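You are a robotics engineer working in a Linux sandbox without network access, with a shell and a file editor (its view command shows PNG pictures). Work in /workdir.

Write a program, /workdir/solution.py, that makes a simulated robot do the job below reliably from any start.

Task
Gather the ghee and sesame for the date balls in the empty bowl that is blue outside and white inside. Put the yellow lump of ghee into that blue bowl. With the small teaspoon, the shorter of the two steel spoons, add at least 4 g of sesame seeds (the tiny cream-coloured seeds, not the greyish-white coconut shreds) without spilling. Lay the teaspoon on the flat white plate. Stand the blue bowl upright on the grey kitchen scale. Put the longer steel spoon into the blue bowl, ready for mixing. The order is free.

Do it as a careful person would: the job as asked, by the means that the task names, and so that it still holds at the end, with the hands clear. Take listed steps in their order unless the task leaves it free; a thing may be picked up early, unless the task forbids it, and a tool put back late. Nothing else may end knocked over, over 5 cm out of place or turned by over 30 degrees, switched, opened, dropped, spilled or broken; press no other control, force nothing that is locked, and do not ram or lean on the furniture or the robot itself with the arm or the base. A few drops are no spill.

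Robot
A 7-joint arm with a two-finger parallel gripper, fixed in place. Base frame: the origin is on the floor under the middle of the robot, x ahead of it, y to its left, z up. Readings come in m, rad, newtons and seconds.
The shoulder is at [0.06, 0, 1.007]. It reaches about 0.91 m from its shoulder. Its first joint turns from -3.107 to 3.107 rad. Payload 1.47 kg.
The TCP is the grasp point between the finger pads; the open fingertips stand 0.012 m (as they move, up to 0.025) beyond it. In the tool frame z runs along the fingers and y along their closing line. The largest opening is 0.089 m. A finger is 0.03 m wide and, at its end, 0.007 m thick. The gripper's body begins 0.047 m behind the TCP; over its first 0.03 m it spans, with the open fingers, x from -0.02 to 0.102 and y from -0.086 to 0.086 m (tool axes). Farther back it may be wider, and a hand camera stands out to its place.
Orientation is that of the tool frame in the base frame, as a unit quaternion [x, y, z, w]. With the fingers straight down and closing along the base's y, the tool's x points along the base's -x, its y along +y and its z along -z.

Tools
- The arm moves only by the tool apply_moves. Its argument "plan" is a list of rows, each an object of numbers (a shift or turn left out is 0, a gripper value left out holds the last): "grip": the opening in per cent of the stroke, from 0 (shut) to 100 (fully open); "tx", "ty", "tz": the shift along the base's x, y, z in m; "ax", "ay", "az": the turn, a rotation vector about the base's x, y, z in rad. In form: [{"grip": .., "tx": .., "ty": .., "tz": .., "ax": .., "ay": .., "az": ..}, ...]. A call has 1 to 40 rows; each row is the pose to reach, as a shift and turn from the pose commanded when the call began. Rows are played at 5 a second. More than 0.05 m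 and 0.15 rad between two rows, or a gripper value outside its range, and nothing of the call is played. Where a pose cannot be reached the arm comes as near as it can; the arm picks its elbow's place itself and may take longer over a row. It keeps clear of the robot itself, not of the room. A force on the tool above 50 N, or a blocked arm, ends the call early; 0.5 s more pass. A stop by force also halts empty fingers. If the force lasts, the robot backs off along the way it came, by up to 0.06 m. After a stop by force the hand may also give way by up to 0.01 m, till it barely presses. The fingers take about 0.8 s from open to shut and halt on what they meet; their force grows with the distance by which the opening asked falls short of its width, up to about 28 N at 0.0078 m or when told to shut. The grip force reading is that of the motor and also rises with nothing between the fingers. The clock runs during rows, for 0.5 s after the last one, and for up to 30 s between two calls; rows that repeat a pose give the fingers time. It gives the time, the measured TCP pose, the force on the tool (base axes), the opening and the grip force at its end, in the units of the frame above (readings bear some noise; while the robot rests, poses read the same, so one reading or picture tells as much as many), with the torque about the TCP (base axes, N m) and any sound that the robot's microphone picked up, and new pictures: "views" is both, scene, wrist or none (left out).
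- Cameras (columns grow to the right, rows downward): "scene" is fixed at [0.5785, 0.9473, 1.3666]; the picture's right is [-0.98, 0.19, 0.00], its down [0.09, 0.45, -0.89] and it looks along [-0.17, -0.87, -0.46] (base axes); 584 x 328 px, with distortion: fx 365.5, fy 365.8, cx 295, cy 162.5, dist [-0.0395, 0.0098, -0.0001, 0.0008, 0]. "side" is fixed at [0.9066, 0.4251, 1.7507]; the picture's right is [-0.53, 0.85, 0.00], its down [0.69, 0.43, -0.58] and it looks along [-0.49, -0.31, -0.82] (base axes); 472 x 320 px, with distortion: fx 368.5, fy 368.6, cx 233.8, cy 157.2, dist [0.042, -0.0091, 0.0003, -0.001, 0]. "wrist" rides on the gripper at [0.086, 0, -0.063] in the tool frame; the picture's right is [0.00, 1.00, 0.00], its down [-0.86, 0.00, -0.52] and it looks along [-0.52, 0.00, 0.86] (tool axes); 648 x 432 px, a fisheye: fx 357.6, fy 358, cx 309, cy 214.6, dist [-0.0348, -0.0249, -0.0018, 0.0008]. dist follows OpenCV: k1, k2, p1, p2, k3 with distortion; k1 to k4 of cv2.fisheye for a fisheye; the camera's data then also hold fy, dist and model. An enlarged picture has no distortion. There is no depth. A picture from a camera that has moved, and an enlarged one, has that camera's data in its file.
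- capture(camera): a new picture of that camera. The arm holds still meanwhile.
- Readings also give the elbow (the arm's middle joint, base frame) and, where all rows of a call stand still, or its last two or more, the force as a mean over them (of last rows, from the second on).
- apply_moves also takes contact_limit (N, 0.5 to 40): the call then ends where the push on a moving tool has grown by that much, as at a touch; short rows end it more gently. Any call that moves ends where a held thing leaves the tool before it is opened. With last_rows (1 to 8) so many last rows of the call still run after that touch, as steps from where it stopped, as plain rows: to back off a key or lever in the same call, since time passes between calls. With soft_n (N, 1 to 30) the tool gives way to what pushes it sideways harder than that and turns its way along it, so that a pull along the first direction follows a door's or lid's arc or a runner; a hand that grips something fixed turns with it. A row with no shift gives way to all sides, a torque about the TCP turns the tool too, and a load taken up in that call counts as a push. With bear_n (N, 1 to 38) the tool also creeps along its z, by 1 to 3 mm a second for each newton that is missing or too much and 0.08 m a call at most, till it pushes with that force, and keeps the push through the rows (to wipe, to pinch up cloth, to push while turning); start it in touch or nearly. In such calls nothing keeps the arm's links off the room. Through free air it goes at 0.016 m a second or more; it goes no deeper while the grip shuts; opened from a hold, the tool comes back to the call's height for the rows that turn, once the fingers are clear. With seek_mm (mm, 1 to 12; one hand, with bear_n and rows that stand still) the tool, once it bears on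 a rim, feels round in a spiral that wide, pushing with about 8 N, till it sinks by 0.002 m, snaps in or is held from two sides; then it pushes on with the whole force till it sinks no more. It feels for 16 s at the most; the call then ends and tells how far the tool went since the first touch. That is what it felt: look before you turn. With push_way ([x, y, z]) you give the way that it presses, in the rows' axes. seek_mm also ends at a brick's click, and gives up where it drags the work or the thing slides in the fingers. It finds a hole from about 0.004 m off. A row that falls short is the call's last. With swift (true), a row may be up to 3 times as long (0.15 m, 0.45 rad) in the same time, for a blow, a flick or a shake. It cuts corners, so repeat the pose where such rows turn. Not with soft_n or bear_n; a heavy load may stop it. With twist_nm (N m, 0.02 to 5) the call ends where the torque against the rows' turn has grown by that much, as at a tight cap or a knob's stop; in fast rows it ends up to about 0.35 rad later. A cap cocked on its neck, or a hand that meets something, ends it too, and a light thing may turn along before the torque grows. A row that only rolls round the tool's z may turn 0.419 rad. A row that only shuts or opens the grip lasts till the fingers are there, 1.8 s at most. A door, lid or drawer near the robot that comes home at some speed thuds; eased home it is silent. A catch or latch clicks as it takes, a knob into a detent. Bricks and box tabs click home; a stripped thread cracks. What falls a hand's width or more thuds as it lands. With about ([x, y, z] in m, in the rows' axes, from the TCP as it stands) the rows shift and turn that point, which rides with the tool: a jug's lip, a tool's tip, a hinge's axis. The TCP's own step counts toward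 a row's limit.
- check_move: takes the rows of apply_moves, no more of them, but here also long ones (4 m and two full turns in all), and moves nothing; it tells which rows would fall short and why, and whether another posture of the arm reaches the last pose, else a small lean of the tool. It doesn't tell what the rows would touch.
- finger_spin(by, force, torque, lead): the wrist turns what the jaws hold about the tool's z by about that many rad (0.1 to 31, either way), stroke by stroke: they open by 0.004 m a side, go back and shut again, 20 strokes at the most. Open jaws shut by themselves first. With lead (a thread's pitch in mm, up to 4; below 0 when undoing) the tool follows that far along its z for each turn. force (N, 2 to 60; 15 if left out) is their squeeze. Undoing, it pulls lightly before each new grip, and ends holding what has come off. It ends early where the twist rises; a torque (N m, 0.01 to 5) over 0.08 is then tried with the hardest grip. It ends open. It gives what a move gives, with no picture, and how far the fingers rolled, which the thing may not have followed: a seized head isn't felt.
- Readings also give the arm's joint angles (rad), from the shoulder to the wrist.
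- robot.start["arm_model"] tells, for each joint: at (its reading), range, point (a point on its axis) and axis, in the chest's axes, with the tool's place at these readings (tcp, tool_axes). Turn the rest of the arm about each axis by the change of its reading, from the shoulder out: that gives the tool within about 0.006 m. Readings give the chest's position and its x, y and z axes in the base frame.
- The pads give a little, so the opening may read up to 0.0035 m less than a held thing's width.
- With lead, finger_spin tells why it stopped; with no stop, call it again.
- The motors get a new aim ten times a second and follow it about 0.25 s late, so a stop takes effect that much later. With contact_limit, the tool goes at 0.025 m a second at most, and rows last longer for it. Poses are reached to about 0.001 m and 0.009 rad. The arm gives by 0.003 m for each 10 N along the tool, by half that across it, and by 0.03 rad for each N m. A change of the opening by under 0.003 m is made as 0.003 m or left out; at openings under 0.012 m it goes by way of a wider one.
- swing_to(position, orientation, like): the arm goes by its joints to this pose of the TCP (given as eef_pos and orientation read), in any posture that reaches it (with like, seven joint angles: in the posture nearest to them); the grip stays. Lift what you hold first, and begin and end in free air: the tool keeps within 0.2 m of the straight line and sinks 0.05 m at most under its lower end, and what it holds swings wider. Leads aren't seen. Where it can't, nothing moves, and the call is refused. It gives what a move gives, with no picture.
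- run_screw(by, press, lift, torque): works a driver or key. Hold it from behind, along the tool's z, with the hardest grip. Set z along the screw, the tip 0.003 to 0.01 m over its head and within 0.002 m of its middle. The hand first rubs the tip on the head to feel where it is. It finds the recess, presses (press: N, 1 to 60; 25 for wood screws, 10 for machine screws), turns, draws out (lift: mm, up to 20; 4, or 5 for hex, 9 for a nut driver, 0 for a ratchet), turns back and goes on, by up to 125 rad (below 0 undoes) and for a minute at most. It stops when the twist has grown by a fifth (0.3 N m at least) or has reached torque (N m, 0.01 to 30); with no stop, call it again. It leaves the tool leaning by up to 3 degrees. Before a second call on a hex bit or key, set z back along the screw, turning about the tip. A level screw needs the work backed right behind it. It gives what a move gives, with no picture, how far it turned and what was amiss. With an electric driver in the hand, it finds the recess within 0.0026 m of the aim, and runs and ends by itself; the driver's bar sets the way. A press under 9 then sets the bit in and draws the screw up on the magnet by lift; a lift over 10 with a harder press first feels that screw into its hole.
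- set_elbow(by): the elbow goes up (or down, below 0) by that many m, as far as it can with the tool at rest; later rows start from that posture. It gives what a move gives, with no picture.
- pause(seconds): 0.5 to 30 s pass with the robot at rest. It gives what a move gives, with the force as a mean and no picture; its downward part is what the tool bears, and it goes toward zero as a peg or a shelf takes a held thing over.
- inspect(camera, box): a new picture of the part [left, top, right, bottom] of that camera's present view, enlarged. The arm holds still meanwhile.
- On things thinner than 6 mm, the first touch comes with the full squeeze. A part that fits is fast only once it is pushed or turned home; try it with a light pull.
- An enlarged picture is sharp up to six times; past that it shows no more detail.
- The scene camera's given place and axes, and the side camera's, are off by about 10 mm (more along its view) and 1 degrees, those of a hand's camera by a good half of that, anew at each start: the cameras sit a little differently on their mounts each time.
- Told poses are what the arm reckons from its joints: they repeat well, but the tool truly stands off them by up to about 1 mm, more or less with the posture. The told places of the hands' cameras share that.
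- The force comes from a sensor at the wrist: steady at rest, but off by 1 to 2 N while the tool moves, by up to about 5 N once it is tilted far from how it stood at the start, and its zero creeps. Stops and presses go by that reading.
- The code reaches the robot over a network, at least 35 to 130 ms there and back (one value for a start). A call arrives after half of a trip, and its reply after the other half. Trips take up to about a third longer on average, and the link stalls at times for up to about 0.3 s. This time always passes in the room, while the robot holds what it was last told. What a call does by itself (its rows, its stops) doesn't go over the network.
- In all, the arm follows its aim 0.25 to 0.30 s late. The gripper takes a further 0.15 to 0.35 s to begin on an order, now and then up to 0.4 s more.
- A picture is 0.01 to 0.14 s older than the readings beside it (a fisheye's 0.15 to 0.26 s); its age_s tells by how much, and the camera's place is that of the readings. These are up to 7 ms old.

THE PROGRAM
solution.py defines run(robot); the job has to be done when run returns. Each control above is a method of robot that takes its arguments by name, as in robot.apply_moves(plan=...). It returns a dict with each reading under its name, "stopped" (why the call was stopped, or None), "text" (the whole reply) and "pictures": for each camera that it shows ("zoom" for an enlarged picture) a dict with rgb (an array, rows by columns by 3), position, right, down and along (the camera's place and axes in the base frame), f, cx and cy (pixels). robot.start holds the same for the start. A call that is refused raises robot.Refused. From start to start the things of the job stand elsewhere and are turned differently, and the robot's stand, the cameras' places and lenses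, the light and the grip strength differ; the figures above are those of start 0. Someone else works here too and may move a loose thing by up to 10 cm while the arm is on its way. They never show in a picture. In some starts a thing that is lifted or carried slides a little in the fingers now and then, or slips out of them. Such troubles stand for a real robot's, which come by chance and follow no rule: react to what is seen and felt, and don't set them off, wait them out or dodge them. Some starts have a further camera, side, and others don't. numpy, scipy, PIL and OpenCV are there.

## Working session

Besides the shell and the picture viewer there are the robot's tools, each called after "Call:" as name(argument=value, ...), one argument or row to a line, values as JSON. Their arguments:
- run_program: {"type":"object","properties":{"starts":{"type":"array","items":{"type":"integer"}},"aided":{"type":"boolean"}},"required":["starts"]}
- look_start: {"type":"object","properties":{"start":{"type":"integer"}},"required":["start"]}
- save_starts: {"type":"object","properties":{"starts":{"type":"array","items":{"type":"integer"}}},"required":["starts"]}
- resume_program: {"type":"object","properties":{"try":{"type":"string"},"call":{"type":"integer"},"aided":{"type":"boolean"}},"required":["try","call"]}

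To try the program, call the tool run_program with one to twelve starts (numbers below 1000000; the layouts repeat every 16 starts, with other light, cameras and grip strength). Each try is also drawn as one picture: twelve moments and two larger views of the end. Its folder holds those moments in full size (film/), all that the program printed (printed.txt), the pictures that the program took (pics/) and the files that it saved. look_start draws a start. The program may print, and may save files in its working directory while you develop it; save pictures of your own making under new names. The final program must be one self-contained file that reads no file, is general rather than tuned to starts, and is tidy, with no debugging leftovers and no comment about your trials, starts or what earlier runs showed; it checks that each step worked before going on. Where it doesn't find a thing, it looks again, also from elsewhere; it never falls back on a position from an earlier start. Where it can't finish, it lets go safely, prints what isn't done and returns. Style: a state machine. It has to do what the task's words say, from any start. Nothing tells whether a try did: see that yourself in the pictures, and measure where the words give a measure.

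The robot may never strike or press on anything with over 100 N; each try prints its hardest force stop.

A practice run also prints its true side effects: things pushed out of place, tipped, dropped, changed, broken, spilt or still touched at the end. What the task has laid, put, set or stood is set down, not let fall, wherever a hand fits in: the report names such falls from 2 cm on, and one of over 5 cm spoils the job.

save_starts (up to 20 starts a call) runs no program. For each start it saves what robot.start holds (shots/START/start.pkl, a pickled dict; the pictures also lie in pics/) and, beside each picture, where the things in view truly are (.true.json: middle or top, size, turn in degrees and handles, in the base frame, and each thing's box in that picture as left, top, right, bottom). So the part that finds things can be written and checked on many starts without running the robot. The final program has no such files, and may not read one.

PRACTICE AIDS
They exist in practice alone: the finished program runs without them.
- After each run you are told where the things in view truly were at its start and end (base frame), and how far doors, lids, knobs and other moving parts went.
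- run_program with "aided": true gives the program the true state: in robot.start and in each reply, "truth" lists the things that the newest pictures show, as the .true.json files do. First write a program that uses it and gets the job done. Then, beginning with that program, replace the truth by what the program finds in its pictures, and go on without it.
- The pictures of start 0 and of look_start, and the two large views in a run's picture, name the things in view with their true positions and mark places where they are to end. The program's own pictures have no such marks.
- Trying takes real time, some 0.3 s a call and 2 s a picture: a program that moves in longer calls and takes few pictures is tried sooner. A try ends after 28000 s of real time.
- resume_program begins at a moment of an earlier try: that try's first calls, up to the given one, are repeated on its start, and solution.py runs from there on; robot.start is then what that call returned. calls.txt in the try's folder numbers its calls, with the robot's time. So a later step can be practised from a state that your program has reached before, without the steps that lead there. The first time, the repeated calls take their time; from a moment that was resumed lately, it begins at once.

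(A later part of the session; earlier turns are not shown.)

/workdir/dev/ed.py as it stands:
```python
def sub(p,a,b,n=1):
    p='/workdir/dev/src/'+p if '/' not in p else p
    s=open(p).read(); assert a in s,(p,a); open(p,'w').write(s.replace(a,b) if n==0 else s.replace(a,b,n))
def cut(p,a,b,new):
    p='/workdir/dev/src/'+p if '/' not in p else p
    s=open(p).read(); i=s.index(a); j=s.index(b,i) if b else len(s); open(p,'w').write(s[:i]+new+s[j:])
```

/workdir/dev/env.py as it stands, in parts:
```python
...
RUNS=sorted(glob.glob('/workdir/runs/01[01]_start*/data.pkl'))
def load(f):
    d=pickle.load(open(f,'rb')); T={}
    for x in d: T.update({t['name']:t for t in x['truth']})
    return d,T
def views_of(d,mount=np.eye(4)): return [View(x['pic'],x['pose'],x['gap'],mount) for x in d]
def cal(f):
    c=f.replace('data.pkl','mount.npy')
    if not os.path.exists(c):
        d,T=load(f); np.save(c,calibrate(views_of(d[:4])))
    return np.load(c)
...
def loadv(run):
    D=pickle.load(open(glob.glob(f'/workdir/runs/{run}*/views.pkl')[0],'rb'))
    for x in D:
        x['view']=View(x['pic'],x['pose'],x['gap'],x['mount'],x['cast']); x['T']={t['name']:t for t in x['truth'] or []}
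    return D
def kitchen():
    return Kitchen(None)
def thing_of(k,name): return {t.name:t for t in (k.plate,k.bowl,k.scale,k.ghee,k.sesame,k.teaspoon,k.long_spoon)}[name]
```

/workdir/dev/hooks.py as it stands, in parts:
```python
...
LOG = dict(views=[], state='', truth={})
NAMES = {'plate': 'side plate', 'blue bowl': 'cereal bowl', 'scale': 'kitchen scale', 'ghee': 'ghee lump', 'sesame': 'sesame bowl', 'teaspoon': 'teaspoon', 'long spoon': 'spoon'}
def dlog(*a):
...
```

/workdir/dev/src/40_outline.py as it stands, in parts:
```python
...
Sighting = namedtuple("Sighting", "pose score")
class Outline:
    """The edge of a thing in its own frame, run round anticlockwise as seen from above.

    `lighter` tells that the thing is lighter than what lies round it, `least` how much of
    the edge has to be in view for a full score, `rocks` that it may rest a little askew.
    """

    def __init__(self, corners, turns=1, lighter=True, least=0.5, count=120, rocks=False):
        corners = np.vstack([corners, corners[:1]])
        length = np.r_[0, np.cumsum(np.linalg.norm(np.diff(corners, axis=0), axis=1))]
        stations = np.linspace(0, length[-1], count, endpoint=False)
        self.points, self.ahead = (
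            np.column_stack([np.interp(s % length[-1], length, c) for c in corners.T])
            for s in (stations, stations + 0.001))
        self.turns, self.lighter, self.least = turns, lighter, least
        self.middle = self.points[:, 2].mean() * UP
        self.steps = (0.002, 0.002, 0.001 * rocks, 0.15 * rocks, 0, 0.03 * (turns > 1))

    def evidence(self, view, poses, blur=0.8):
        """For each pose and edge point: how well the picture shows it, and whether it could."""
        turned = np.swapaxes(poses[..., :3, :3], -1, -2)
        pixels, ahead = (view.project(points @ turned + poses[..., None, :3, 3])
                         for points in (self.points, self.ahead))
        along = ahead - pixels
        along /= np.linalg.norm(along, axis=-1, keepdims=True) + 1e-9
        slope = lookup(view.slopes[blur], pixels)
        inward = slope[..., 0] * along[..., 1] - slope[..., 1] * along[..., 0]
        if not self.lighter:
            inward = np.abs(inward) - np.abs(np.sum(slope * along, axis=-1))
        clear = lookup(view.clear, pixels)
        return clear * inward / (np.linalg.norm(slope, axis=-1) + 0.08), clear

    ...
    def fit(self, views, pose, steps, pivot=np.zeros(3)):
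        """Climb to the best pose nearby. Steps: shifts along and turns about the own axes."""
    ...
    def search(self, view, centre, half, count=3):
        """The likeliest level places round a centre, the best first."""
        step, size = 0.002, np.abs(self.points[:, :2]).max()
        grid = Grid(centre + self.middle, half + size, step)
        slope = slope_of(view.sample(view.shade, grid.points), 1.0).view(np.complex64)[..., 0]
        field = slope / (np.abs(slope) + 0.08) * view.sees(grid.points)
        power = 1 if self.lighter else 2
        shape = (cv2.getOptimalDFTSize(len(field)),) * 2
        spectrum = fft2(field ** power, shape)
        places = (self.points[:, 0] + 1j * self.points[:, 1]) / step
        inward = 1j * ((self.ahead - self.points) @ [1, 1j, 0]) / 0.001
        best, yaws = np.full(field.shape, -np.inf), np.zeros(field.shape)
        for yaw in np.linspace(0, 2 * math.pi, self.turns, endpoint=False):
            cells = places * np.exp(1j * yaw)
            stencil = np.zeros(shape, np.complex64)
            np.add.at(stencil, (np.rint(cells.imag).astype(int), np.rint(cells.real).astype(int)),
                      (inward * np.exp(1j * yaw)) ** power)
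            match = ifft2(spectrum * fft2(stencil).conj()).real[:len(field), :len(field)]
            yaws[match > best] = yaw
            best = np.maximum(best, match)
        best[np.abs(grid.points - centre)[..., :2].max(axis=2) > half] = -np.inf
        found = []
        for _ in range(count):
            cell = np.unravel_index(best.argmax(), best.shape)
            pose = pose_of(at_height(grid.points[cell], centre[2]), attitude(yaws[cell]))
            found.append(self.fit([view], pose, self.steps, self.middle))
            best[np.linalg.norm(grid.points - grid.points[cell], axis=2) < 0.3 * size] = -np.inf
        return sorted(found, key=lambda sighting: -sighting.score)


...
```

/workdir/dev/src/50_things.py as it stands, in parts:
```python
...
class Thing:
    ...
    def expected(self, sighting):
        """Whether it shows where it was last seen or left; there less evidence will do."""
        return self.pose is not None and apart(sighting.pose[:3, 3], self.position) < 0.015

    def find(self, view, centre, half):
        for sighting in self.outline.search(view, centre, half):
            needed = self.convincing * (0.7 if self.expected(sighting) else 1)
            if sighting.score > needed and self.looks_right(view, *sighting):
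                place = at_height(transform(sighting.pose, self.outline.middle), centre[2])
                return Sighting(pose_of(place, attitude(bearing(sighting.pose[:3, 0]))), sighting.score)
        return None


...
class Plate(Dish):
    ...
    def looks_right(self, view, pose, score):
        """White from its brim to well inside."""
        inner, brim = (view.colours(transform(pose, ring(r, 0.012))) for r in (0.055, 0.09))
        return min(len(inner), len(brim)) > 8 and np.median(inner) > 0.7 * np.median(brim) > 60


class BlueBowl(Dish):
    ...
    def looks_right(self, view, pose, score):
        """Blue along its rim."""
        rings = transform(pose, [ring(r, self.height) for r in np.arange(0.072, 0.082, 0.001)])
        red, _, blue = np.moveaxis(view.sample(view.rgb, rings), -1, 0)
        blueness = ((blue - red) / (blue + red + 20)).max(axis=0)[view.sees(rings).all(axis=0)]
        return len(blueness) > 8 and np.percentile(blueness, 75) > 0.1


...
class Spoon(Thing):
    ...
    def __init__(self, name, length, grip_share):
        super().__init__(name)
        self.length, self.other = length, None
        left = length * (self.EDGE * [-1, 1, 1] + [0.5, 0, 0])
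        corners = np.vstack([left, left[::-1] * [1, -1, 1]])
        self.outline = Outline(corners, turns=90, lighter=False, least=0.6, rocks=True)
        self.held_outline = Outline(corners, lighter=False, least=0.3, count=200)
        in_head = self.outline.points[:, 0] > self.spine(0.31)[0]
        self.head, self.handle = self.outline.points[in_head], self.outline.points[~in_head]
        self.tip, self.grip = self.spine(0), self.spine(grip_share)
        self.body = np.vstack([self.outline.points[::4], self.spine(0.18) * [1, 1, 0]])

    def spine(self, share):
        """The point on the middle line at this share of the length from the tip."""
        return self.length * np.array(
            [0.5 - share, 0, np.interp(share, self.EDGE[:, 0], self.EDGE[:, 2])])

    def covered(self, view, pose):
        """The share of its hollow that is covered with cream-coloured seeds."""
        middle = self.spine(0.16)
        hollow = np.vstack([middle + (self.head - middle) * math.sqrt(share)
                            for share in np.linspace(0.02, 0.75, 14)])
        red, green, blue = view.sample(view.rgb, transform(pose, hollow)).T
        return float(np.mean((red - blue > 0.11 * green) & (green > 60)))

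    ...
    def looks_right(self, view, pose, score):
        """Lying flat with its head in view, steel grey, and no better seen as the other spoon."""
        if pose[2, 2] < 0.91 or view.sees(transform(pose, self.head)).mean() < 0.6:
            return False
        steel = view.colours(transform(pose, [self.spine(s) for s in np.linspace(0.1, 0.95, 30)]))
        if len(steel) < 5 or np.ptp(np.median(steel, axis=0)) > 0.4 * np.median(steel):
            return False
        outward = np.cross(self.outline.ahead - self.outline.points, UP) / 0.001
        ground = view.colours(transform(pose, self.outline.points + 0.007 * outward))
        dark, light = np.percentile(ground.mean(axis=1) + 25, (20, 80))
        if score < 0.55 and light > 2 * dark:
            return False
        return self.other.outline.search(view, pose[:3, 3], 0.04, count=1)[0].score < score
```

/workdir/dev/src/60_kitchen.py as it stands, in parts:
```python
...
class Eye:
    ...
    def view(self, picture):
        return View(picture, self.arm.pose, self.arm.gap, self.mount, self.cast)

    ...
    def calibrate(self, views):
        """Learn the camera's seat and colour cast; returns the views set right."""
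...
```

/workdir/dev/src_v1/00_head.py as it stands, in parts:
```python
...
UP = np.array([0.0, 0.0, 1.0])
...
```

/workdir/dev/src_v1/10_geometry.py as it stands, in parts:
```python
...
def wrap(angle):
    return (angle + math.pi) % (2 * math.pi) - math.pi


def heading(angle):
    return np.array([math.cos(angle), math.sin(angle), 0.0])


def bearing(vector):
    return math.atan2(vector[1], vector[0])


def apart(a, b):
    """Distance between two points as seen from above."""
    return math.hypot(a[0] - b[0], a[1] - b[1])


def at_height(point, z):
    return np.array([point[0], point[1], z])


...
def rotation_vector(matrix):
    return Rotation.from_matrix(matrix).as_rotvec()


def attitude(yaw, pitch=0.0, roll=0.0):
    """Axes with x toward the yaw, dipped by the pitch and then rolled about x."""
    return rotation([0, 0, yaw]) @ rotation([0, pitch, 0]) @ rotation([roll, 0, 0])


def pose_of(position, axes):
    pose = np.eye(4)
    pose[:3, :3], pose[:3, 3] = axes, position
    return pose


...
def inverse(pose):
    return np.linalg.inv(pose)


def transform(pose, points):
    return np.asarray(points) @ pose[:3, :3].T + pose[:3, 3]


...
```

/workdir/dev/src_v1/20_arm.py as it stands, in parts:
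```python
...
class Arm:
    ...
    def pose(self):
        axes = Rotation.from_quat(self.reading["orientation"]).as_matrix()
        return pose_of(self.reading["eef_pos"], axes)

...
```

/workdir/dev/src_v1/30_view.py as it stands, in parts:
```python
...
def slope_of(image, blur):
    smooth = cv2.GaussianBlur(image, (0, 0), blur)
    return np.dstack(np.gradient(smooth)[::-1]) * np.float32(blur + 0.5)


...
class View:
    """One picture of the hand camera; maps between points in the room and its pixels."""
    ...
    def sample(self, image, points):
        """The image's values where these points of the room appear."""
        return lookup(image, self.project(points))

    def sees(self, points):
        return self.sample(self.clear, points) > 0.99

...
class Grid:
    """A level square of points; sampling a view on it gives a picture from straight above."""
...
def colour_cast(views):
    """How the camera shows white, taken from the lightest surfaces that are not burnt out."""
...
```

View /workdir/v/m.jpg

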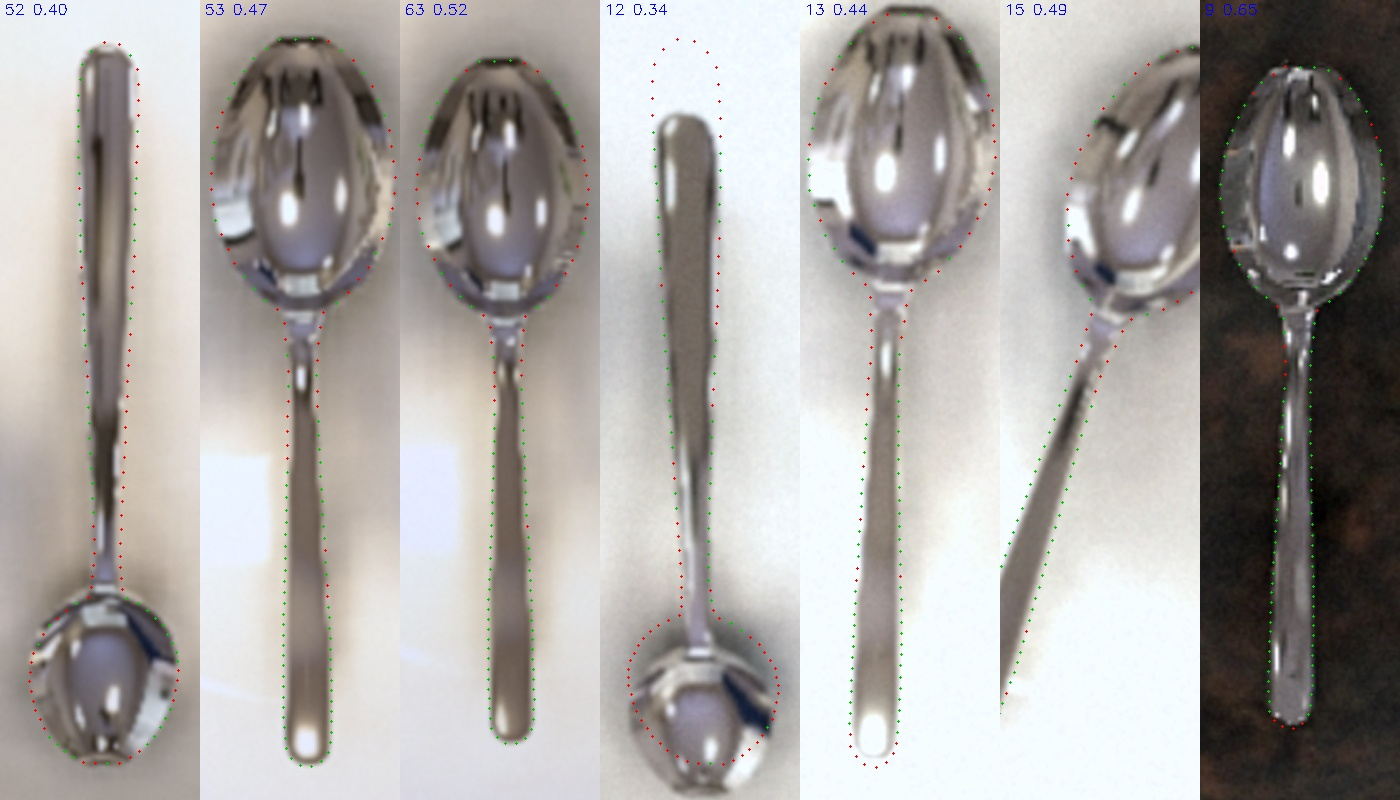

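```bash
cd /workdir && cat > dev/mkset.py <<'E'
exec(open('/workdir/dev/env.py').read())
S=[]
def add(group,x,name,T,mount,cast,tag): S.append(dict(group=group,pic=x['pic'],pose=x['pose'],gap=x['gap'],mount=mount,cast=cast,name=name,t=T,seat=x.get('seat'),tag=tag))
for f in RUNS:
    d,T=load(f); cast=colour_cast(views_of(d[:4]))
    for i,n,nn in ((0,'teaspoon','teaspoon'),(8,'teaspoon','teaspoon'),(3,'spoon','long spoon')): add('counter',d[i],nn,T[n],cal(f),cast,f"{f[-12:-9]}/{i}")
for run in ('013','014_start105','014_start107','014_start114','014_start20'):
    D=pickle.load(open(glob.glob(f'runs/{run}*/views.pkl')[0],'rb')); last=[]
    for i,x in enumerate(D):
        T={t['name']:t for t in x['truth']}; t=T.get('teaspoon')
        if not t or x['kind']!='capture': continue
        key=np.r_[t['centre'],x['pose'][:3,3]]
        if any(np.abs(key-q).max()<.004 for q in last): continue
        last.append(key)
        if x['load']=='teaspoon' and x['tag'] in('scoop','lay_teaspoon','take_teaspoon') and t['tilt']<25: add('held',x,'teaspoon',t,x['mount'],x['cast'],f'{run[-3:]}/{i}')
        elif x['load'] is None and 'teaspoon' in x['tag'] and .911<t['centre'][2]<.917: add('plate',x,'teaspoon',t,x['mount'],x['cast'],f'{run[-3:]}/{i}')
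pickle.dump(S,open('/tmp/set.pkl','wb')); print(Counter(s['group'] for s in S))
E
python dev/mkset.py; cat > dev/t_ev.py <<'E'
exec(open('/workdir/dev/env.py').read())
S=pickle.load(open('/tmp/set.pkl','rb')); k=kitchen()
V=[View(s['pic'],s['pose'],s['gap'],s['mount'],s['cast']) for s in S]
def variant(mode,eps,shrink):
    for v in V:
        g=v.rgb.mean(axis=2)
        v.slopes={b:(slope_of(v.shade,b) if mode=='log' else slope_of(g,b)/(cv2.GaussianBlur(g,(0,0),3+b)+25)[...,None])*np.float32(.08/eps) for b in (.8,2.0)}
    res={}
    for s,v in zip(S,V):
        sp=thing_of(k,s['name']); left=sp.length*(sp.EDGE*[-1,1,1]+[.5,0,0]); left[:,1]=np.maximum(left[:,1]-shrink,.0003); left[:,0]*=1-shrink/.07
        o=Outline(np.vstack([left,left[::-1]*[1,-1,1]]),turns=90,lighter=False,least=.6 if s['group']!='held' else .3,rocks=True,count=160)
        c=np.array(s['t']['centre']); yaw=math.radians(s['t']['yaw'])
        if s['group']=='held':
            f=o.fit([v],s['pose']@s['seat'],(.001,.0005,.0005,0,.02,.01),sp.grip)
            if sp.covered(v,f.pose)>.5: continue
        else:
            if v.sees(c+.06*heading(yaw)[None]).mean()<1: continue
            f=o.fit([v],pose_of(at_height(c,.905 if s['group']=='plate' else .9),attitude(yaw)),o.steps,o.middle)
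        e=(transform(f.pose,[0,0,.05*sp.length])-c)@attitude(yaw); roll=math.degrees(math.asin(f.pose[2,1]))
        res.setdefault(s['group'],[]).append((f.score,abs(e[0])*1e3,abs(e[1])*1e3,abs(abs(roll)-s['t']['tilt'])))
    print(mode,eps,shrink,*[f"| {g} sc {np.min(r,0)[0]:.2f} {np.mean(r,0)[0]:.2f} ex {np.mean(r,0)[1]:.1f} ey {np.mean(r,0)[2]:.1f} roll {np.mean(r,0)[3]:.1f}/{np.max(r,0)[3]:.0f}" for g,r in res.items()])
variant('log',.08,0)
for eps in (.08,.03):
    for sh in (0,.0002,.0004,.0006): variant('lin',eps,sh)
variant('log',.03,.0003)
E
time python dev/t_ev.py
```

```text
Counter({'held': 43, 'counter': 42, 'plate': 29})
log 0.08 0 | counter sc 0.59 0.66 ex 1.2 ey 0.7 roll 3.6/10 | held sc 0.19 0.45 ex 1.8 ey 0.7 roll 4.6/18 | plate sc 0.37 0.46 ex 1.9 ey 1.2 roll 3.4/14
lin 0.08 0 | counter sc 0.58 0.64 ex 1.2 ey 0.7 roll 3.6/9 | held sc 0.15 0.45 ex 1.9 ey 0.8 roll 4.6/18 | plate sc 0.37 0.45 ex 1.9 ey 1.2 roll 3.3/15
lin 0.08 0.0002 | counter sc 0.58 0.63 ex 1.3 ey 0.8 roll 3.8/9 | held sc 0.22 0.47 ex 1.7 ey 0.7 roll 4.6/18 | plate sc 0.39 0.47 ex 1.9 ey 1.3 roll 3.6/10
lin 0.08 0.0004 | counter sc 0.56 0.62 ex 1.4 ey 0.8 roll 3.9/9 | held sc 0.19 0.47 ex 1.5 ey 0.7 roll 4.7/18 | plate sc 0.41 0.47 ex 1.5 ey 1.3 roll 4.4/13
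lin 0.08 0.0006 | counter sc 0.54 0.60 ex 1.1 ey 0.8 roll 4.3/10 | held sc 0.20 0.46 ex 1.4 ey 0.8 roll 4.8/18 | plate sc 0.40 0.47 ex 1.7 ey 1.3 roll 5.4/17
lin 0.03 0 | counter sc 0.68 0.74 ex 1.3 ey 0.8 roll 4.2/10 | held sc 0.39 0.56 ex 2.0 ey 0.8 roll 4.6/18 | plate sc 0.51 0.59 ex 1.8 ey 1.3 roll 4.6/17
lin 0.03 0.0002 | counter sc 0.68 0.73 ex 1.3 ey 0.8 roll 4.3/10 | held sc 0.39 0.58 ex 1.7 ey 0.6 roll 4.7/18 | plate sc 0.53 0.60 ex 1.9 ey 1.3 roll 4.2/12
lin 0.03 0.0004 | counter sc 0.66 0.72 ex 1.3 ey 0.9 roll 4.4/11 | held sc 0.39 0.58 ex 1.5 ey 0.7 roll 4.7/18 | plate sc 0.54 0.61 ex 1.7 ey 1.3 roll 4.1/10
lin 0.03 0.0006 | counter sc 0.63 0.70 ex 1.2 ey 0.8 roll 4.5/11 | held sc 0.31 0.57 ex 1.5 ey 0.8 roll 4.7/18 | plate sc 0.52 0.60 ex 1.7 ey 1.4 roll 5.3/18
log 0.03 0.0003 | counter sc 0.67 0.74 ex 1.3 ey 0.8 roll 4.3/11 | held sc 0.35 0.58 ex 1.6 ey 0.8 roll 4.7/18 | plate sc 0.54 0.61 ex 1.9 ey 1.3 roll 4.8/12
real	2m27.248s
user	2m25.043s
sys	0m1.179s
```

```bash
cd /workdir && python - <<'E'
exec(open('/workdir/dev/ed.py').read())
sub('40_outline.py',"(np.linalg.norm(slope, axis=-1) + 0.08), clear","(np.linalg.norm(slope, axis=-1) + self.faint), clear")
sub('40_outline.py',"(np.abs(slope) + 0.08)","(np.abs(slope) + self.faint)")
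sub('40_outline.py',"        self.middle =","        self.faint = 0.08 if lighter else 0.03\n        self.middle =")
sub('50_things.py',"left = length * (self.EDGE * [-1, 1, 1] + [0.5, 0, 0])","left = length * (self.EDGE * [-1, 1, 1] + [0.5, 0, 0]) * [0.996, 1, 1] - [0, 0.0003, 0]")
E
cat > dev/t_roll.py <<'E'
exec(open('/workdir/dev/env.py').read())
S=pickle.load(open('/tmp/set.pkl','rb')); k=kitchen()
for s in S:
    if s['group']=='held': continue
    v=View(s['pic'],s['pose'],s['gap'],s['mount'],s['cast']); sp=thing_of(k,s['name']); c=np.array(s['t']['centre']); d=np.linalg.norm(v.pose[:3,3]-c)
    if d>.33 : continue
    f=sp.outline.search(v,at_height(c,.905 if s['group']=='plate' else .9),.03)[0]
    alt=[sp.outline.fit([v],pose_of(f.pose[:3,3],attitude(bearing(f.pose[:3,0])))@pose_of(sp.outline.middle-attitude(0,0,r)@sp.outline.middle,attitude(0,0,r)),(.001,.001,.001,0,0,.02),sp.outline.middle).score for r in (-.25,0,.25)]
    yaw=math.radians(s['t']['yaw']); e=(transform(f.pose,[0,0,.05*sp.length])-c)@attitude(yaw)
    print(s['group'],s['tag'],f"d {d:.2f} sc {f.score:.2f} roll {math.degrees(math.asin(f.pose[2,1])):.0f} true {s['t']['tilt']}",np.round(alt,2),np.round(e*1e3),round(math.degrees(wrap(bearing(f.pose[:3,0])-yaw))))
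E
python dev/t_roll.py
```

```text
counter 100/8 d 0.25 sc 0.77 roll -2 true 0 [0.7  0.77 0.66] [-1.  0.  1.] 1
counter 101/8 d 0.27 sc 0.71 roll -3 true 0 [0.67 0.71 0.61] [-1. -1.  2.] 0
counter 102/8 d 0.26 sc 0.70 roll 3 true 0 [0.65 0.7  0.67] [-4.  2. -2.] 0
counter 104/8 d 0.25 sc 0.73 roll -1 true 0 [0.66 0.73 0.63] [-1. -1.  1.] 0
counter 105/8 d 0.24 sc 0.73 roll -1 true 0 [0.67 0.73 0.68] [-1.  1.  3.] 0
counter 106/8 d 0.26 sc 0.72 roll -3 true 0 [0.65 0.71 0.61] [-1. -1.  4.] 0
counter 107/8 d 0.26 sc 0.74 roll -4 true 0 [0.69 0.75 0.64] [-2.  1. -2.] 0
counter 108/8 d 0.27 sc 0.73 roll -1 true 0 [0.68 0.73 0.63] [-0.  1. -0.] 0
counter 109/8 d 0.25 sc 0.72 roll -1 true 0 [0.67 0.72 0.68] [ 1.  0. -1.] 0
counter 110/8 d 0.26 sc 0.73 roll -3 true 0 [0.68 0.73 0.68] [ 0. -1.  0.] 0
counter 111/8 d 0.25 sc 0.70 roll -8 true 0 [0.68 0.71 0.64] [-3. -1. -3.] 0
counter 112/8 d 0.26 sc 0.73 roll -2 true 0 [0.7  0.74 0.69] [-2.  1. -0.] 0
counter 113/8 d 0.26 sc 0.72 roll -2 true 0 [0.68 0.72 0.66] [-0.  0.  1.] 0
counter 114/8 d 0.24 sc 0.73 roll -4 true 0 [0.7  0.73 0.62] [-0. -1.  0.] 0
plate 013/66 d 0.16 sc 0.61 roll -14 true 13 [0.61 0.57 0.44] [-2.  0.  4.] 0
plate 013/67 d 0.17 sc 0.70 roll -12 true 13 [0.68 0.6  0.54] [-2. -1.  2.] 1
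plate 013/68 d 0.29 sc 0.68 roll -11 true 13 [0.64 0.63 0.53] [-1. -1.  1.] 1
plate 105/52 d 0.16 sc 0.59 roll -3 true 0 [0.54 0.58 0.51] [1. 0. 2.] 0
plate 105/53 d 0.15 sc 0.59 roll 12 true 0 [0.56 0.66 0.58] [-1.  0. -1.] 2
plate 105/63 d 0.16 sc 0.67 roll 6 true 5 [0.51 0.69 0.61] [-1.  0.  3.] 0
plate 105/64 d 0.15 sc 0.67 roll -2 true 5 [0.58 0.67 0.57] [-1. -0.  1.] 0
plate 105/77 d 0.14 sc 0.61 roll 18 true 18 [0.43 0.56 0.61] [-3. -1. -1.] 0
plate 105/81 d 0.27 sc 0.56 roll 14 true 18 [0.48 0.52 0.56] [-2. -1. -4.] 0
plate 105/87 d 0.15 sc 0.58 roll 23 true 18 [0.42 0.54 0.57] [-3.  1. -1.] 1
plate 105/92 d 0.15 sc 0.59 roll 26 true 18 [0.38 0.57 0.58] [-3.  1. -1.] 1
plate 105/105 d 0.15 sc 0.57 roll 11 true 18 [0.44 0.52 0.56] [-2. -1. -1.] 0
plate 107/24 d 0.16 sc 0.69 roll -3 true 0 [0.54 0.68 0.61] [-2. -0.  2.] 0
plate 114/12 d 0.15 sc 0.49 roll -24 true 0 [0.49 0.56 0.48] [ 6. -3. -5.] -2
plate 114/13 d 0.15 sc 0.65 roll -3 true 0 [0.54 0.63 0.58] [-2.  2. -0.] 0
plate 114/15 d 0.15 sc 0.69 roll -17 true 13 [0.68 0.64 0.62] [-2.  3.  2.] 0
plate 114/16 d 0.15 sc 0.65 roll -13 true 13 [0.65 0.56 0.48] [-1.  3.  1.] 0
plate 114/18 d 0.15 sc 0.60 roll 5 true 13 [0.68 0.6  0.59] [-2.  4. -1.] 4
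plate 114/19 d 0.15 sc 0.58 roll 8 true 13 [0.65 0.55 0.54] [-3.  4. -3.] 4
plate 114/22 d 0.15 sc 0.65 roll -13 true 14 [0.65 0.52 0.46] [-2.  4. -1.] 0
plate 114/24 d 0.15 sc 0.67 roll -16 true 14 [0.66 0.53 0.53] [-2.  3. -3.] 0
plate 114/25 d 0.27 sc 0.68 roll -14 true 14 [0.69 0.65 0.58] [-2. -1. -2.] 0
plate t20/80 d 0.16 sc 0.69 roll -1 true 5 [0.52 0.66 0.61] [-1. -1.  0.] 0
```

```bash
cd /workdir && python - <<'E'
exec(open('/workdir/dev/ed.py').read())
P='40_outline.py'
sub(P,"`rocks` that it may rest a little askew.","`rolls` the ways in which it may rest.")
sub(P,"count=120, rocks=False):","count=120, rolls=(0,)):")
sub(P,"self.turns, self.lighter, self.least = turns, lighter, least","self.turns, self.lighter, self.least, self.rolls = turns, lighter, least, rolls")
sub(P,"(0.002, 0.002, 0.001 * rocks, 0.15 * rocks, 0, 0.03 * (turns > 1))","(0.002, 0.002, 0.0007 * (len(rolls) > 1), 0, 0, 0.03 * (turns > 1))")
sub(P,'''            pose = pose_of(at_height(grid.points[cell], centre[2]), attitude(yaws[cell]))
            found.append(self.fit([view], pose, self.steps, self.middle))
''','''            fits = [self.fit([view], pose_of(grid.points[cell] - axes @ self.middle, axes), self.steps)
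                    for axes in (attitude(yaws[cell], 0, roll) for roll in self.rolls)]
            found.append(max(fits, key=lambda fit: fit.score + 0.6 * fit.pose[2, 2]))
''')
P='50_things.py'
sub(P,"least=0.6, rocks=True)","least=0.6, rolls=(0, -0.25, 0.25))")
cut(P,"            needed = self.convincing","        return None",'''            if (sighting.score > 0.72 * self.convincing and self.expected(sighting)
                    or sighting.score > self.convincing and self.looks_right(view, *sighting)):
                return Sighting(pose_of(at_height(sighting.pose[:3, 3], centre[2]),
                                        sighting.pose[:3, :3]), sighting.score)
''')
sub(P,"if pose[2, 2] < 0.91 or view.sees","if view.sees")
sub(P,"Lying flat with its head in view","With its head in view")
E
cat > dev/t_cal.py <<'E'
exec(open('/workdir/dev/env.py').read())
k=kitchen()
for run in ('014_start105','014_start107','014_start114','014_start20'):
    D=loadv(run); mk=lambda x,m: View(x['pic'],x['pose'],x['gap'],m,x['cast'])
    hov=[i for i,x in enumerate(D) if x['tag'] in('take_teaspoon','take_long_spoon') and x['load'] is None]
    held=[i for i,x in enumerate(D) if x['tag']=='take_teaspoon' and x['load']]
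    first=hov[0]; lng=[i for i in hov if D[i]['tag']=='take_long_spoon'][0]
    for label,idx in (('4',[0,1,2,3]),('+ses',[0,1,2,3,4]),('+ghee',[0,1,2,3,4,5]),('+tea',[0,1,2,3,first]),('+both',[0,1,2,3,first,lng])):
        m=calibrate([mk(D[i],np.eye(4)) for i in idx]); out=[]
        for i in hov[:2]+[lng]:
            x=D[i]; n='spoon' if 'long' in x['tag'] else 'teaspoon'; sp=k.long_spoon if n=='spoon' else k.teaspoon; t=x['T'].get(n)
            if not t: continue
            c=np.array(t['centre']); f=sp.outline.search(mk(x,m),at_height(c,.905 if c[2]>.911 else .9),.02,1)[0]
            e=(transform(f.pose,[0,0,.05*sp.length])-c)@x['pose'][:3,:3]; out.append(np.round(e*1e3,1))
        x=D[held[0]]; sp=k.teaspoon; f=sp.held_outline.fit([mk(x,m)],x['pose']@x['seat'],(.001,.001,.001,0,.02,.02),sp.grip)
        print(run[-3:],label,np.round(m[:3,3]*1e3,1),np.round(rotation_vector(m[:3,:3])*1e3,1),*out,'held y',round(1e3*transform(inverse(x['pose'])@f.pose,sp.grip)[1],1))
E
time python dev/t_cal.py
```

```text
105 4 [ 1.8 -1.5 17.6] [ 3.3 -6.   4.2] [ 0.6  1.6 -1.2] [-0.2  0.8 -1.5] [ 2.4  0.7 -4.6] held y 0.8
105 +ses [ 1.8 -2.7 17.6] [ 0.9 -6.   4. ] [ 1.9  1.5 -1.2] [ 0.5  0.8 -1.3] [ 2.9  0.6 -4.3] held y 1.2
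105 +ghee [ 1.7 -2.8 17.6] [ 0.7 -5.8  3.9] [ 1.7  1.5 -1.2] [ 0.5  0.8 -1.3] [ 3.   0.6 -4.3] held y 1.2
105 +tea [ 1.8 -1.7 17.6] [ 2.9 -6.1  4.2] [ 0.7  1.6 -1.1] [-0.1  0.9  1.2] [ 2.4  0.7 -4.4] held y 0.8
105 +both [ 1.4 -2.6 17.5] [ 1.1 -5.2  3.9] [ 2.1  1.5 -2. ] [ 0.5  0.6 -1.3] [ 3.2  0.4 -4.6] held y 0.7
107 4 [1.  2.2 0.4] [-11.1  -2.2 -10.7] [-1.9 -0.1 -3.2] [-1.3  0.1 -1.1] [-1.3  0.1 -1.1] held y -0.2
107 +ses [0.4 0.9 0.6] [-13.7  -1.1 -10.5] [-1.5 -0.4 -1.7] [-0.1 -0.4 -1.6] [-0.1 -0.4 -1.6] held y -0.5
107 +ghee [0.1 0.9 0.7] [-13.8  -0.4 -10.7] [-1.6 -0.7 -1.2] [ 0.1 -0.7 -1.7] [ 0.1 -0.7 -1.7] held y -1.4
107 +tea [0.4 2.1 0.5] [-11.4  -0.9 -10.7] [-2.1 -0.5 -2. ] [-0.6 -0.4 -1.9] [-0.6 -0.4 -1.9] held y -0.5
107 +both [-0.4  1.1  0.4] [-13.4   0.8 -10.7] [-1.5 -1.  -2. ] [-0.1 -0.9 -1.8] [-0.1 -0.9 -1.8] held y -1.4
114 4 [ 3.2 -0.6 20.6] [ 9.7  4.  -7.1] [-0.  -1.3 -2.3] [-1.2 -1.6 -2.8] [-2.  -1.3  0.4] held y -1.0
114 +ses [ 2.9 -0.5 20.7] [ 9.8  4.4 -6.2] [-0.2 -1.7 -1.8] [-1.3 -1.8 -2.6] [-1.6 -1.5 -0.2] held y -0.2
114 +ghee [ 3.2 -0.8 20.6] [ 9.   3.8 -6.4] [ 0.2 -1.5 -2.1] [-1.  -1.6 -2.7] [ 1.6 -0.9 -2.9] held y -1.0
114 +tea [ 3.2 -1.5 20.6] [ 7.4  3.6 -6.6] [ 0.6 -1.4 -2.1] [-0.6 -1.6 -3. ] [ 3.1 -0.8 -3.8] held y 0.1
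114 +both [ 5.2 -4.4 19.5] [ 0.6 -0.1 -8.6] [ 3.  -0.  -2.7] [ 1.4 -0.2 -2.6] [ 2.   0.2 -1.2] held y 0.1
t20 4 [0.  0.1 6.6] [1.1 2.4 3.9] [-0.8  1.1 -2.4] [-1.7  0.5 -2.1] [ 2.3  2.  -3.7] held y 0.1
t20 +ses [-0.2 -0.3  6.8] [0.2 2.7 3.9] [-0.4  1.  -3.6] [-1.6  0.4 -1.8] [ 2.   2.  -2.8] held y -0.2
t20 +ghee [-0.2 -0.4  6.8] [0.1 2.8 3.7] [-0.3  0.9 -3.1] [-1.3  0.2 -2.1] [ 1.6  1.8 -2.4] held y -0.1
t20 +tea [ 0.  -0.3  6.6] [0.2 2.4 3.7] [-0.3  1.  -3.2] [-1.5  0.5 -2.1] [ 2.4  2.1 -3.2] held y 0.1
t20 +both [-0.5 -0.9  6.6] [-1.   3.5  3.7] [-0.2  0.7 -2.3] [-1.   0.1 -1.9] [ 4.4  1.8 -4.6] held y -0.1
real	0m23.731s
user	0m21.991s
sys	0m2.004s
```

```bash
cd /workdir && cat > dev/t_ghee.py <<'E'
exec(open('/workdir/dev/env.py').read())
k=kitchen(); g=k.ghee
def patches(view,centre,half,bg=.8,gr=.74):
    grid = Grid(centre + UP * g.HEIGHT / 2, half + 2 * g.RADIUS, 0.0015)
    colours = cv2.GaussianBlur(view.sample(view.rgb, grid.points), (0, 0), 1)
    red, green, blue = np.moveaxis(colours + 1, -1, 0)
    yellow = (blue < bg * green) & (green > gr * red) & (green > 60) & view.sees(grid.points)
    yellow = cv2.morphologyEx(yellow.astype(np.uint8), cv2.MORPH_CLOSE, np.ones((3, 3)))
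    yellow = cv2.morphologyEx(yellow, cv2.MORPH_OPEN, np.ones((7, 7)))
    for contour in cv2.findContours(yellow, cv2.RETR_EXTERNAL, cv2.CHAIN_APPROX_NONE)[0]:
        patch = cv2.fillConvexPoly(np.zeros_like(yellow), cv2.convexHull(contour), 1) > 0
        size = patch.sum() * grid.step ** 2 / (math.pi * g.RADIUS ** 2)
        if .4<size<2.5: yield grid.points[patch].mean(axis=0),size,np.median((green/red)[patch]),np.median((blue/green)[patch]),np.median(((green-blue)/(red-blue+1e-3))[patch]),np.median(green[patch])
R={True:[],False:[]}
def do(tag,v,t):
    if not t: return
    c=np.array(t['centre']); 
    for p,*f in patches(v,at_height(v.pose[:3,3],c[2]-.014),.25): R[apart(p,c)<.03].append((*np.round(np.array(f,float),2).tolist(),tag))
for f in RUNS:
    d,T=load(f); cast=colour_cast(views_of(d[:4]))
    for i,x in enumerate(d): do(f"{f[-12:-9]}/{i}",View(x['pic'],x['pose'],x['gap'],cal(f),cast),T['ghee lump'])
for run in ('014_start105','014_start107','014_start114','014_start20'):
    D=loadv(run); print(run,D[5]['cast'])
    for i,x in enumerate(D[:17]+D[-8:]):
        if x['kind']=='capture': do(f'{run[-3:]}/{i}{x["tag"]}',x['view'],x['T'].get('ghee lump'))
for b in R: print(b,len(R[b]),'size G/R B/G hue G\n',np.percentile(np.array([r[:5] for r in R[b]]),[0,5,50,95,100],axis=0))
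print(*sorted(R[True],key=lambda r:r[3])[:8],sep='\n'); print(*sorted(R[True],key=lambda r:-r[2])[:5],sep='\n'); print('false'); print(*sorted([r for r in R[False] if r[2]<.72],key=lambda r:-r[3])[:12],sep='\n')
E
python dev/t_ghee.py
```

```text
014_start105 [1.0794 1.014  0.9065]
014_start107 [0.979 1.015 1.006]
014_start114 [1.0342 1.0074 0.9584]
014_start20 [1.0841 0.9875 0.9284]
True 120 size G/R B/G hue G
 [[  0.41     0.83     0.48     0.69    91.37  ]
 [  0.598    0.85     0.52     0.72   136.8205]
 [  1.09     0.91     0.58     0.8    190.195 ]
 [  1.3335   0.96     0.6505   0.9    229.014 ]
 [  1.69     1.02     0.76     1.08   251.88  ]]
False 203 size G/R B/G hue G
 [[  0.41    0.75    0.52    0.46   65.34 ]
 [  0.43    0.76    0.56    0.51   73.03 ]
 [  1.35    0.82    0.69    0.56  120.35 ]
 [  2.44    0.88    0.79    0.75  167.432]
 [  2.5     0.9     0.8     0.78  225.84 ]]
(1.26, 0.88, 0.62, 0.69, 145.81, '105/21put_long_spoon')
(1.22, 0.83, 0.51, 0.69, 151.55, 't20/0survey')
(1.21, 0.84, 0.53, 0.69, 180.1, 't20/1survey')
(1.21, 0.85, 0.53, 0.72, 169.05, '105/8put_ghee')
(1.2, 0.85, 0.53, 0.72, 162.37, '105/9take_ghee')
(1.21, 0.85, 0.53, 0.72, 166.78, '105/11take_ghee')
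(1.22, 0.85, 0.53, 0.72, 173.61, '105/13take_ghee')
(1.24, 0.85, 0.52, 0.72, 162.34, '105/15take_ghee')
(0.94, 0.91, 0.76, 0.72, 148.18, 't20/22display')
(0.93, 0.91, 0.76, 0.72, 149.33, 't20/23display')
(1.52, 0.9, 0.74, 0.72, 137.48, 't20/21put_long_spoon')
(0.98, 1.02, 0.71, 1.08, 251.88, '114/6')
(0.96, 0.99, 0.68, 0.98, 242.65, '114/1')
false
(0.46, 0.9, 0.61, 0.78, 92.15, '114/5')
(0.86, 0.88, 0.54, 0.77, 67.29, '108/2')
(1.65, 0.89, 0.56, 0.77, 71.98, '108/5')
(0.43, 0.88, 0.55, 0.77, 73.3, '108/8')
(0.46, 0.88, 0.55, 0.77, 68.35, '112/5')
(2.17, 0.89, 0.6, 0.77, 87.98, '114/4survey')
(0.62, 0.88, 0.54, 0.76, 71.13, '106/5')
(0.61, 0.88, 0.57, 0.76, 71.51, '109/5')
(0.48, 0.88, 0.55, 0.76, 78.63, '109/8')
(0.6, 0.88, 0.54, 0.76, 71.59, '111/1')
(1.76, 0.87, 0.54, 0.75, 68.79, '106/2')
(0.79, 0.86, 0.52, 0.75, 66.45, '106/8')
```

```bash
cd /workdir && cat >> dev/t_ghee.py <<'E'
print('risky'); print(*[r for r in R[False] if r[1]>.79 and r[2]<.7 and r[4]>95 and .5<r[0]<1.8],sep='\n')
print('missed'); print(*[r for r in R[True] if not(r[1]>.81 and r[2]<.68 and r[4]>105 and .55<r[0]<1.7)],sep='\n')
E
python dev/t_ghee.py | sed -n '/risky/,$p'
```

```text
risky
(1.27, 0.82, 0.67, 0.61, 128.34, '100/9')
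(1.35, 0.82, 0.68, 0.6, 125.9, '102/9')
(1.16, 0.8, 0.67, 0.58, 103.89, '104/8')
(0.98, 0.81, 0.67, 0.57, 104.44, '104/9')
(1.75, 0.8, 0.66, 0.58, 144.74, '105/8')
(1.21, 0.8, 0.65, 0.58, 123.2, '105/9')
(0.55, 0.8, 0.64, 0.58, 120.27, '106/2')
(1.37, 0.81, 0.65, 0.6, 109.69, '106/9')
(1.3, 0.82, 0.67, 0.59, 130.62, '108/9')
(1.73, 0.81, 0.69, 0.57, 129.74, '109/5')
(1.4, 0.82, 0.67, 0.6, 129.54, '109/9')
(1.0, 0.8, 0.66, 0.58, 101.95, '110/0')
(1.19, 0.81, 0.66, 0.59, 109.73, '110/9')
(1.02, 0.81, 0.67, 0.59, 136.04, '111/0')
(1.14, 0.82, 0.67, 0.6, 136.23, '111/9')
(1.75, 0.82, 0.69, 0.58, 117.6, '112/5')
(1.13, 0.82, 0.67, 0.6, 129.17, '112/9')
(1.0, 0.82, 0.66, 0.6, 124.28, '113/9')
(1.72, 0.8, 0.68, 0.56, 138.38, '105/4survey')
(1.71, 0.81, 0.66, 0.59, 136.23, '105/21put_long_spoon')
(0.64, 0.8, 0.69, 0.55, 111.65, '107/10take_teaspoon')
(1.76, 0.8, 0.68, 0.56, 105.84, '107/20put_long_spoon')
(1.76, 0.82, 0.68, 0.59, 105.41, 't20/4survey')
(1.61, 0.83, 0.67, 0.62, 111.61, 't20/17put_bowl')
(0.52, 0.83, 0.67, 0.62, 114.24, 't20/20put_long_spoon')
(1.62, 0.83, 0.67, 0.62, 120.45, 't20/21put_long_spoon')
missed
(0.5, 0.93, 0.62, 0.82, 190.32, '105/2')
(0.46, 0.93, 0.61, 0.83, 206.03, '107/6')
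(0.48, 0.94, 0.61, 0.86, 223.23, '108/6')
(0.51, 0.93, 0.59, 0.83, 189.14, '109/2')
(0.96, 0.99, 0.68, 0.98, 242.65, '114/1')
(0.98, 1.02, 0.71, 1.08, 251.88, '114/6')
(0.41, 0.88, 0.56, 0.75, 181.67, '107/21put_long_spoon')
(1.4, 0.85, 0.48, 0.75, 91.37, 't20/10take_ghee')
(1.4, 0.85, 0.48, 0.75, 95.61, 't20/11recover')
(0.94, 0.87, 0.52, 0.76, 102.13, 't20/14take_ghee')
(1.52, 0.9, 0.74, 0.72, 137.48, 't20/21put_long_spoon')
(0.94, 0.91, 0.76, 0.72, 148.18, 't20/22display')
(0.93, 0.91, 0.76, 0.72, 149.33, 't20/23display')
```

```bash
cd /workdir && grep -h -A6 "sight blue bowl" runs/014_start107/log.txt | grep gf | head -4 | cut -c1-120; cat > dev/t_cov2.py <<'E'
exec(open('/workdir/dev/env.py').read())
k=kitchen(); s=k.teaspoon
def cov(view,pose):
    middle = s.spine(0.16)
    hollow = transform(pose,np.vstack([middle + (s.head - middle) * math.sqrt(q) for q in np.linspace(0.02, 0.6, 14)]))
    r,g,b=view.sample(view.rgb,hollow).T+1; w=(r-b)/g
    return round(float(np.mean((w>.11)&(g>60))),2),round(float(np.percentile(w,30)),2),round(float(np.median(w)),2),int(np.median(g))
for run in ('014_start105','014_start107','014_start20'):
    D=loadv(run); print(run)
    print(*[(i,x['tag'][:5],*cov(x['view'],x['pose']@x['seat'])) for i,x in enumerate(D[:70]) if x['load']=='teaspoon'][:16],sep='\n')
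E
python dev/t_cov2.py
```

```text
   apply_moves 8 t 56.3 p [0.525, 0.13, 0.961] F [-0.1, 0.3, -0.4] gap 0.0504 gf 2.8 q7 -0.01 q3 -0.274 
   apply_moves 12 t 59.0 p [0.525, 0.13, 0.94] F [-0.8, 0.4, -0.1] gap 0.0504 gf 2.9 q7 -0.016 q3 -0.271 stopped in row 
   apply_moves 2 t 60.6 p [0.525, 0.13, 0.941] F [-1.2, 0.1, 1.5] gap 0.0664 gf 0.0 q7 -0.024 q3 -0.271 
   apply_moves 7 t 62.6 p [0.524, 0.13, 1.0] F [-0.1, 0.6, -0.5] gap 0.0664 gf 0.1 q7 -0.012 q3 -0.262 
014_start105
(50, 'take_', 0.05, 0.0, 0.0, 1)
(51, 'lay_t', 0.0, 0.0, 0.0, 1)
(54, 'take_', 0.33, 0.01, 0.08, 110)
(55, 'scoop', 0.31, 0.02, 0.08, 111)
(56, 'scoop', 0.98, 0.28, 0.31, 169)
(57, 'pour', 0.99, 0.28, 0.32, 155)
(58, 'pour', 0.3, 0.03, 0.08, 105)
(59, 'pour', 0.3, 0.03, 0.08, 114)
(60, 'pour', 0.3, 0.03, 0.08, 112)
(61, 'pour', 0.3, 0.03, 0.08, 106)
(62, 'pour', 0.29, 0.03, 0.08, 111)
(65, 'take_', 0.49, 0.06, 0.11, 102)
(66, 'scoop', 0.32, -0.01, 0.08, 105)
(67, 'scoop', 0.9, 0.2, 0.25, 190)
(68, 'pour', 0.97, 0.19, 0.23, 172)
(69, 'pour', 0.98, 0.19, 0.24, 165)
014_start107
(10, 'take_', 0.09, 0.0, 0.05, 119)
(11, 'scoop', 0.06, -0.03, 0.02, 114)
(12, 'scoop', 0.92, 0.16, 0.18, 224)
(13, 'pour', 0.9, 0.15, 0.18, 212)
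(14, 'pour', 0.07, -0.03, 0.01, 113)
(15, 'scoop', 0.06, -0.03, 0.02, 107)
(16, 'scoop', 0.75, 0.12, 0.17, 185)
(17, 'pour', 0.76, 0.12, 0.15, 192)
(18, 'pour', 0.06, -0.03, 0.01, 111)
(19, 'scoop', 0.07, -0.03, 0.02, 108)
(20, 'scoop', 0.93, 0.15, 0.18, 194)
(21, 'pour', 0.86, 0.14, 0.17, 213)
(22, 'pour', 0.07, -0.03, 0.01, 116)
(23, 'lay_t', 0.07, -0.01, 0.02, 104)
014_start20
(18, 'take_', 0.44, 0.01, 0.1, 100)
(19, 'scoop', 0.35, -0.0, 0.08, 89)
(20, 'scoop', 0.96, 0.19, 0.21, 185)
(21, 'pour', 0.92, 0.19, 0.22, 157)
(22, 'pour', 0.34, -0.01, 0.07, 93)
(23, 'pour', 0.36, -0.01, 0.07, 95)
(24, 'pour', 0.29, -0.01, 0.07, 90)
(25, 'pour', 0.32, -0.0, 0.07, 91)
(26, 'pour', 0.33, -0.0, 0.07, 88)
(28, 'take_', 0.45, 0.0, 0.1, 98)
(29, 'scoop', 0.34, 0.01, 0.08, 86)
(30, 'scoop', 0.97, 0.19, 0.22, 190)
(31, 'pour', 0.99, 0.21, 0.23, 172)
(32, 'pour', 0.33, 0.01, 0.08, 89)
(33, 'pour', 0.31, 0.0, 0.08, 93)
(34, 'pour', 0.33, 0.02, 0.08, 88)
```

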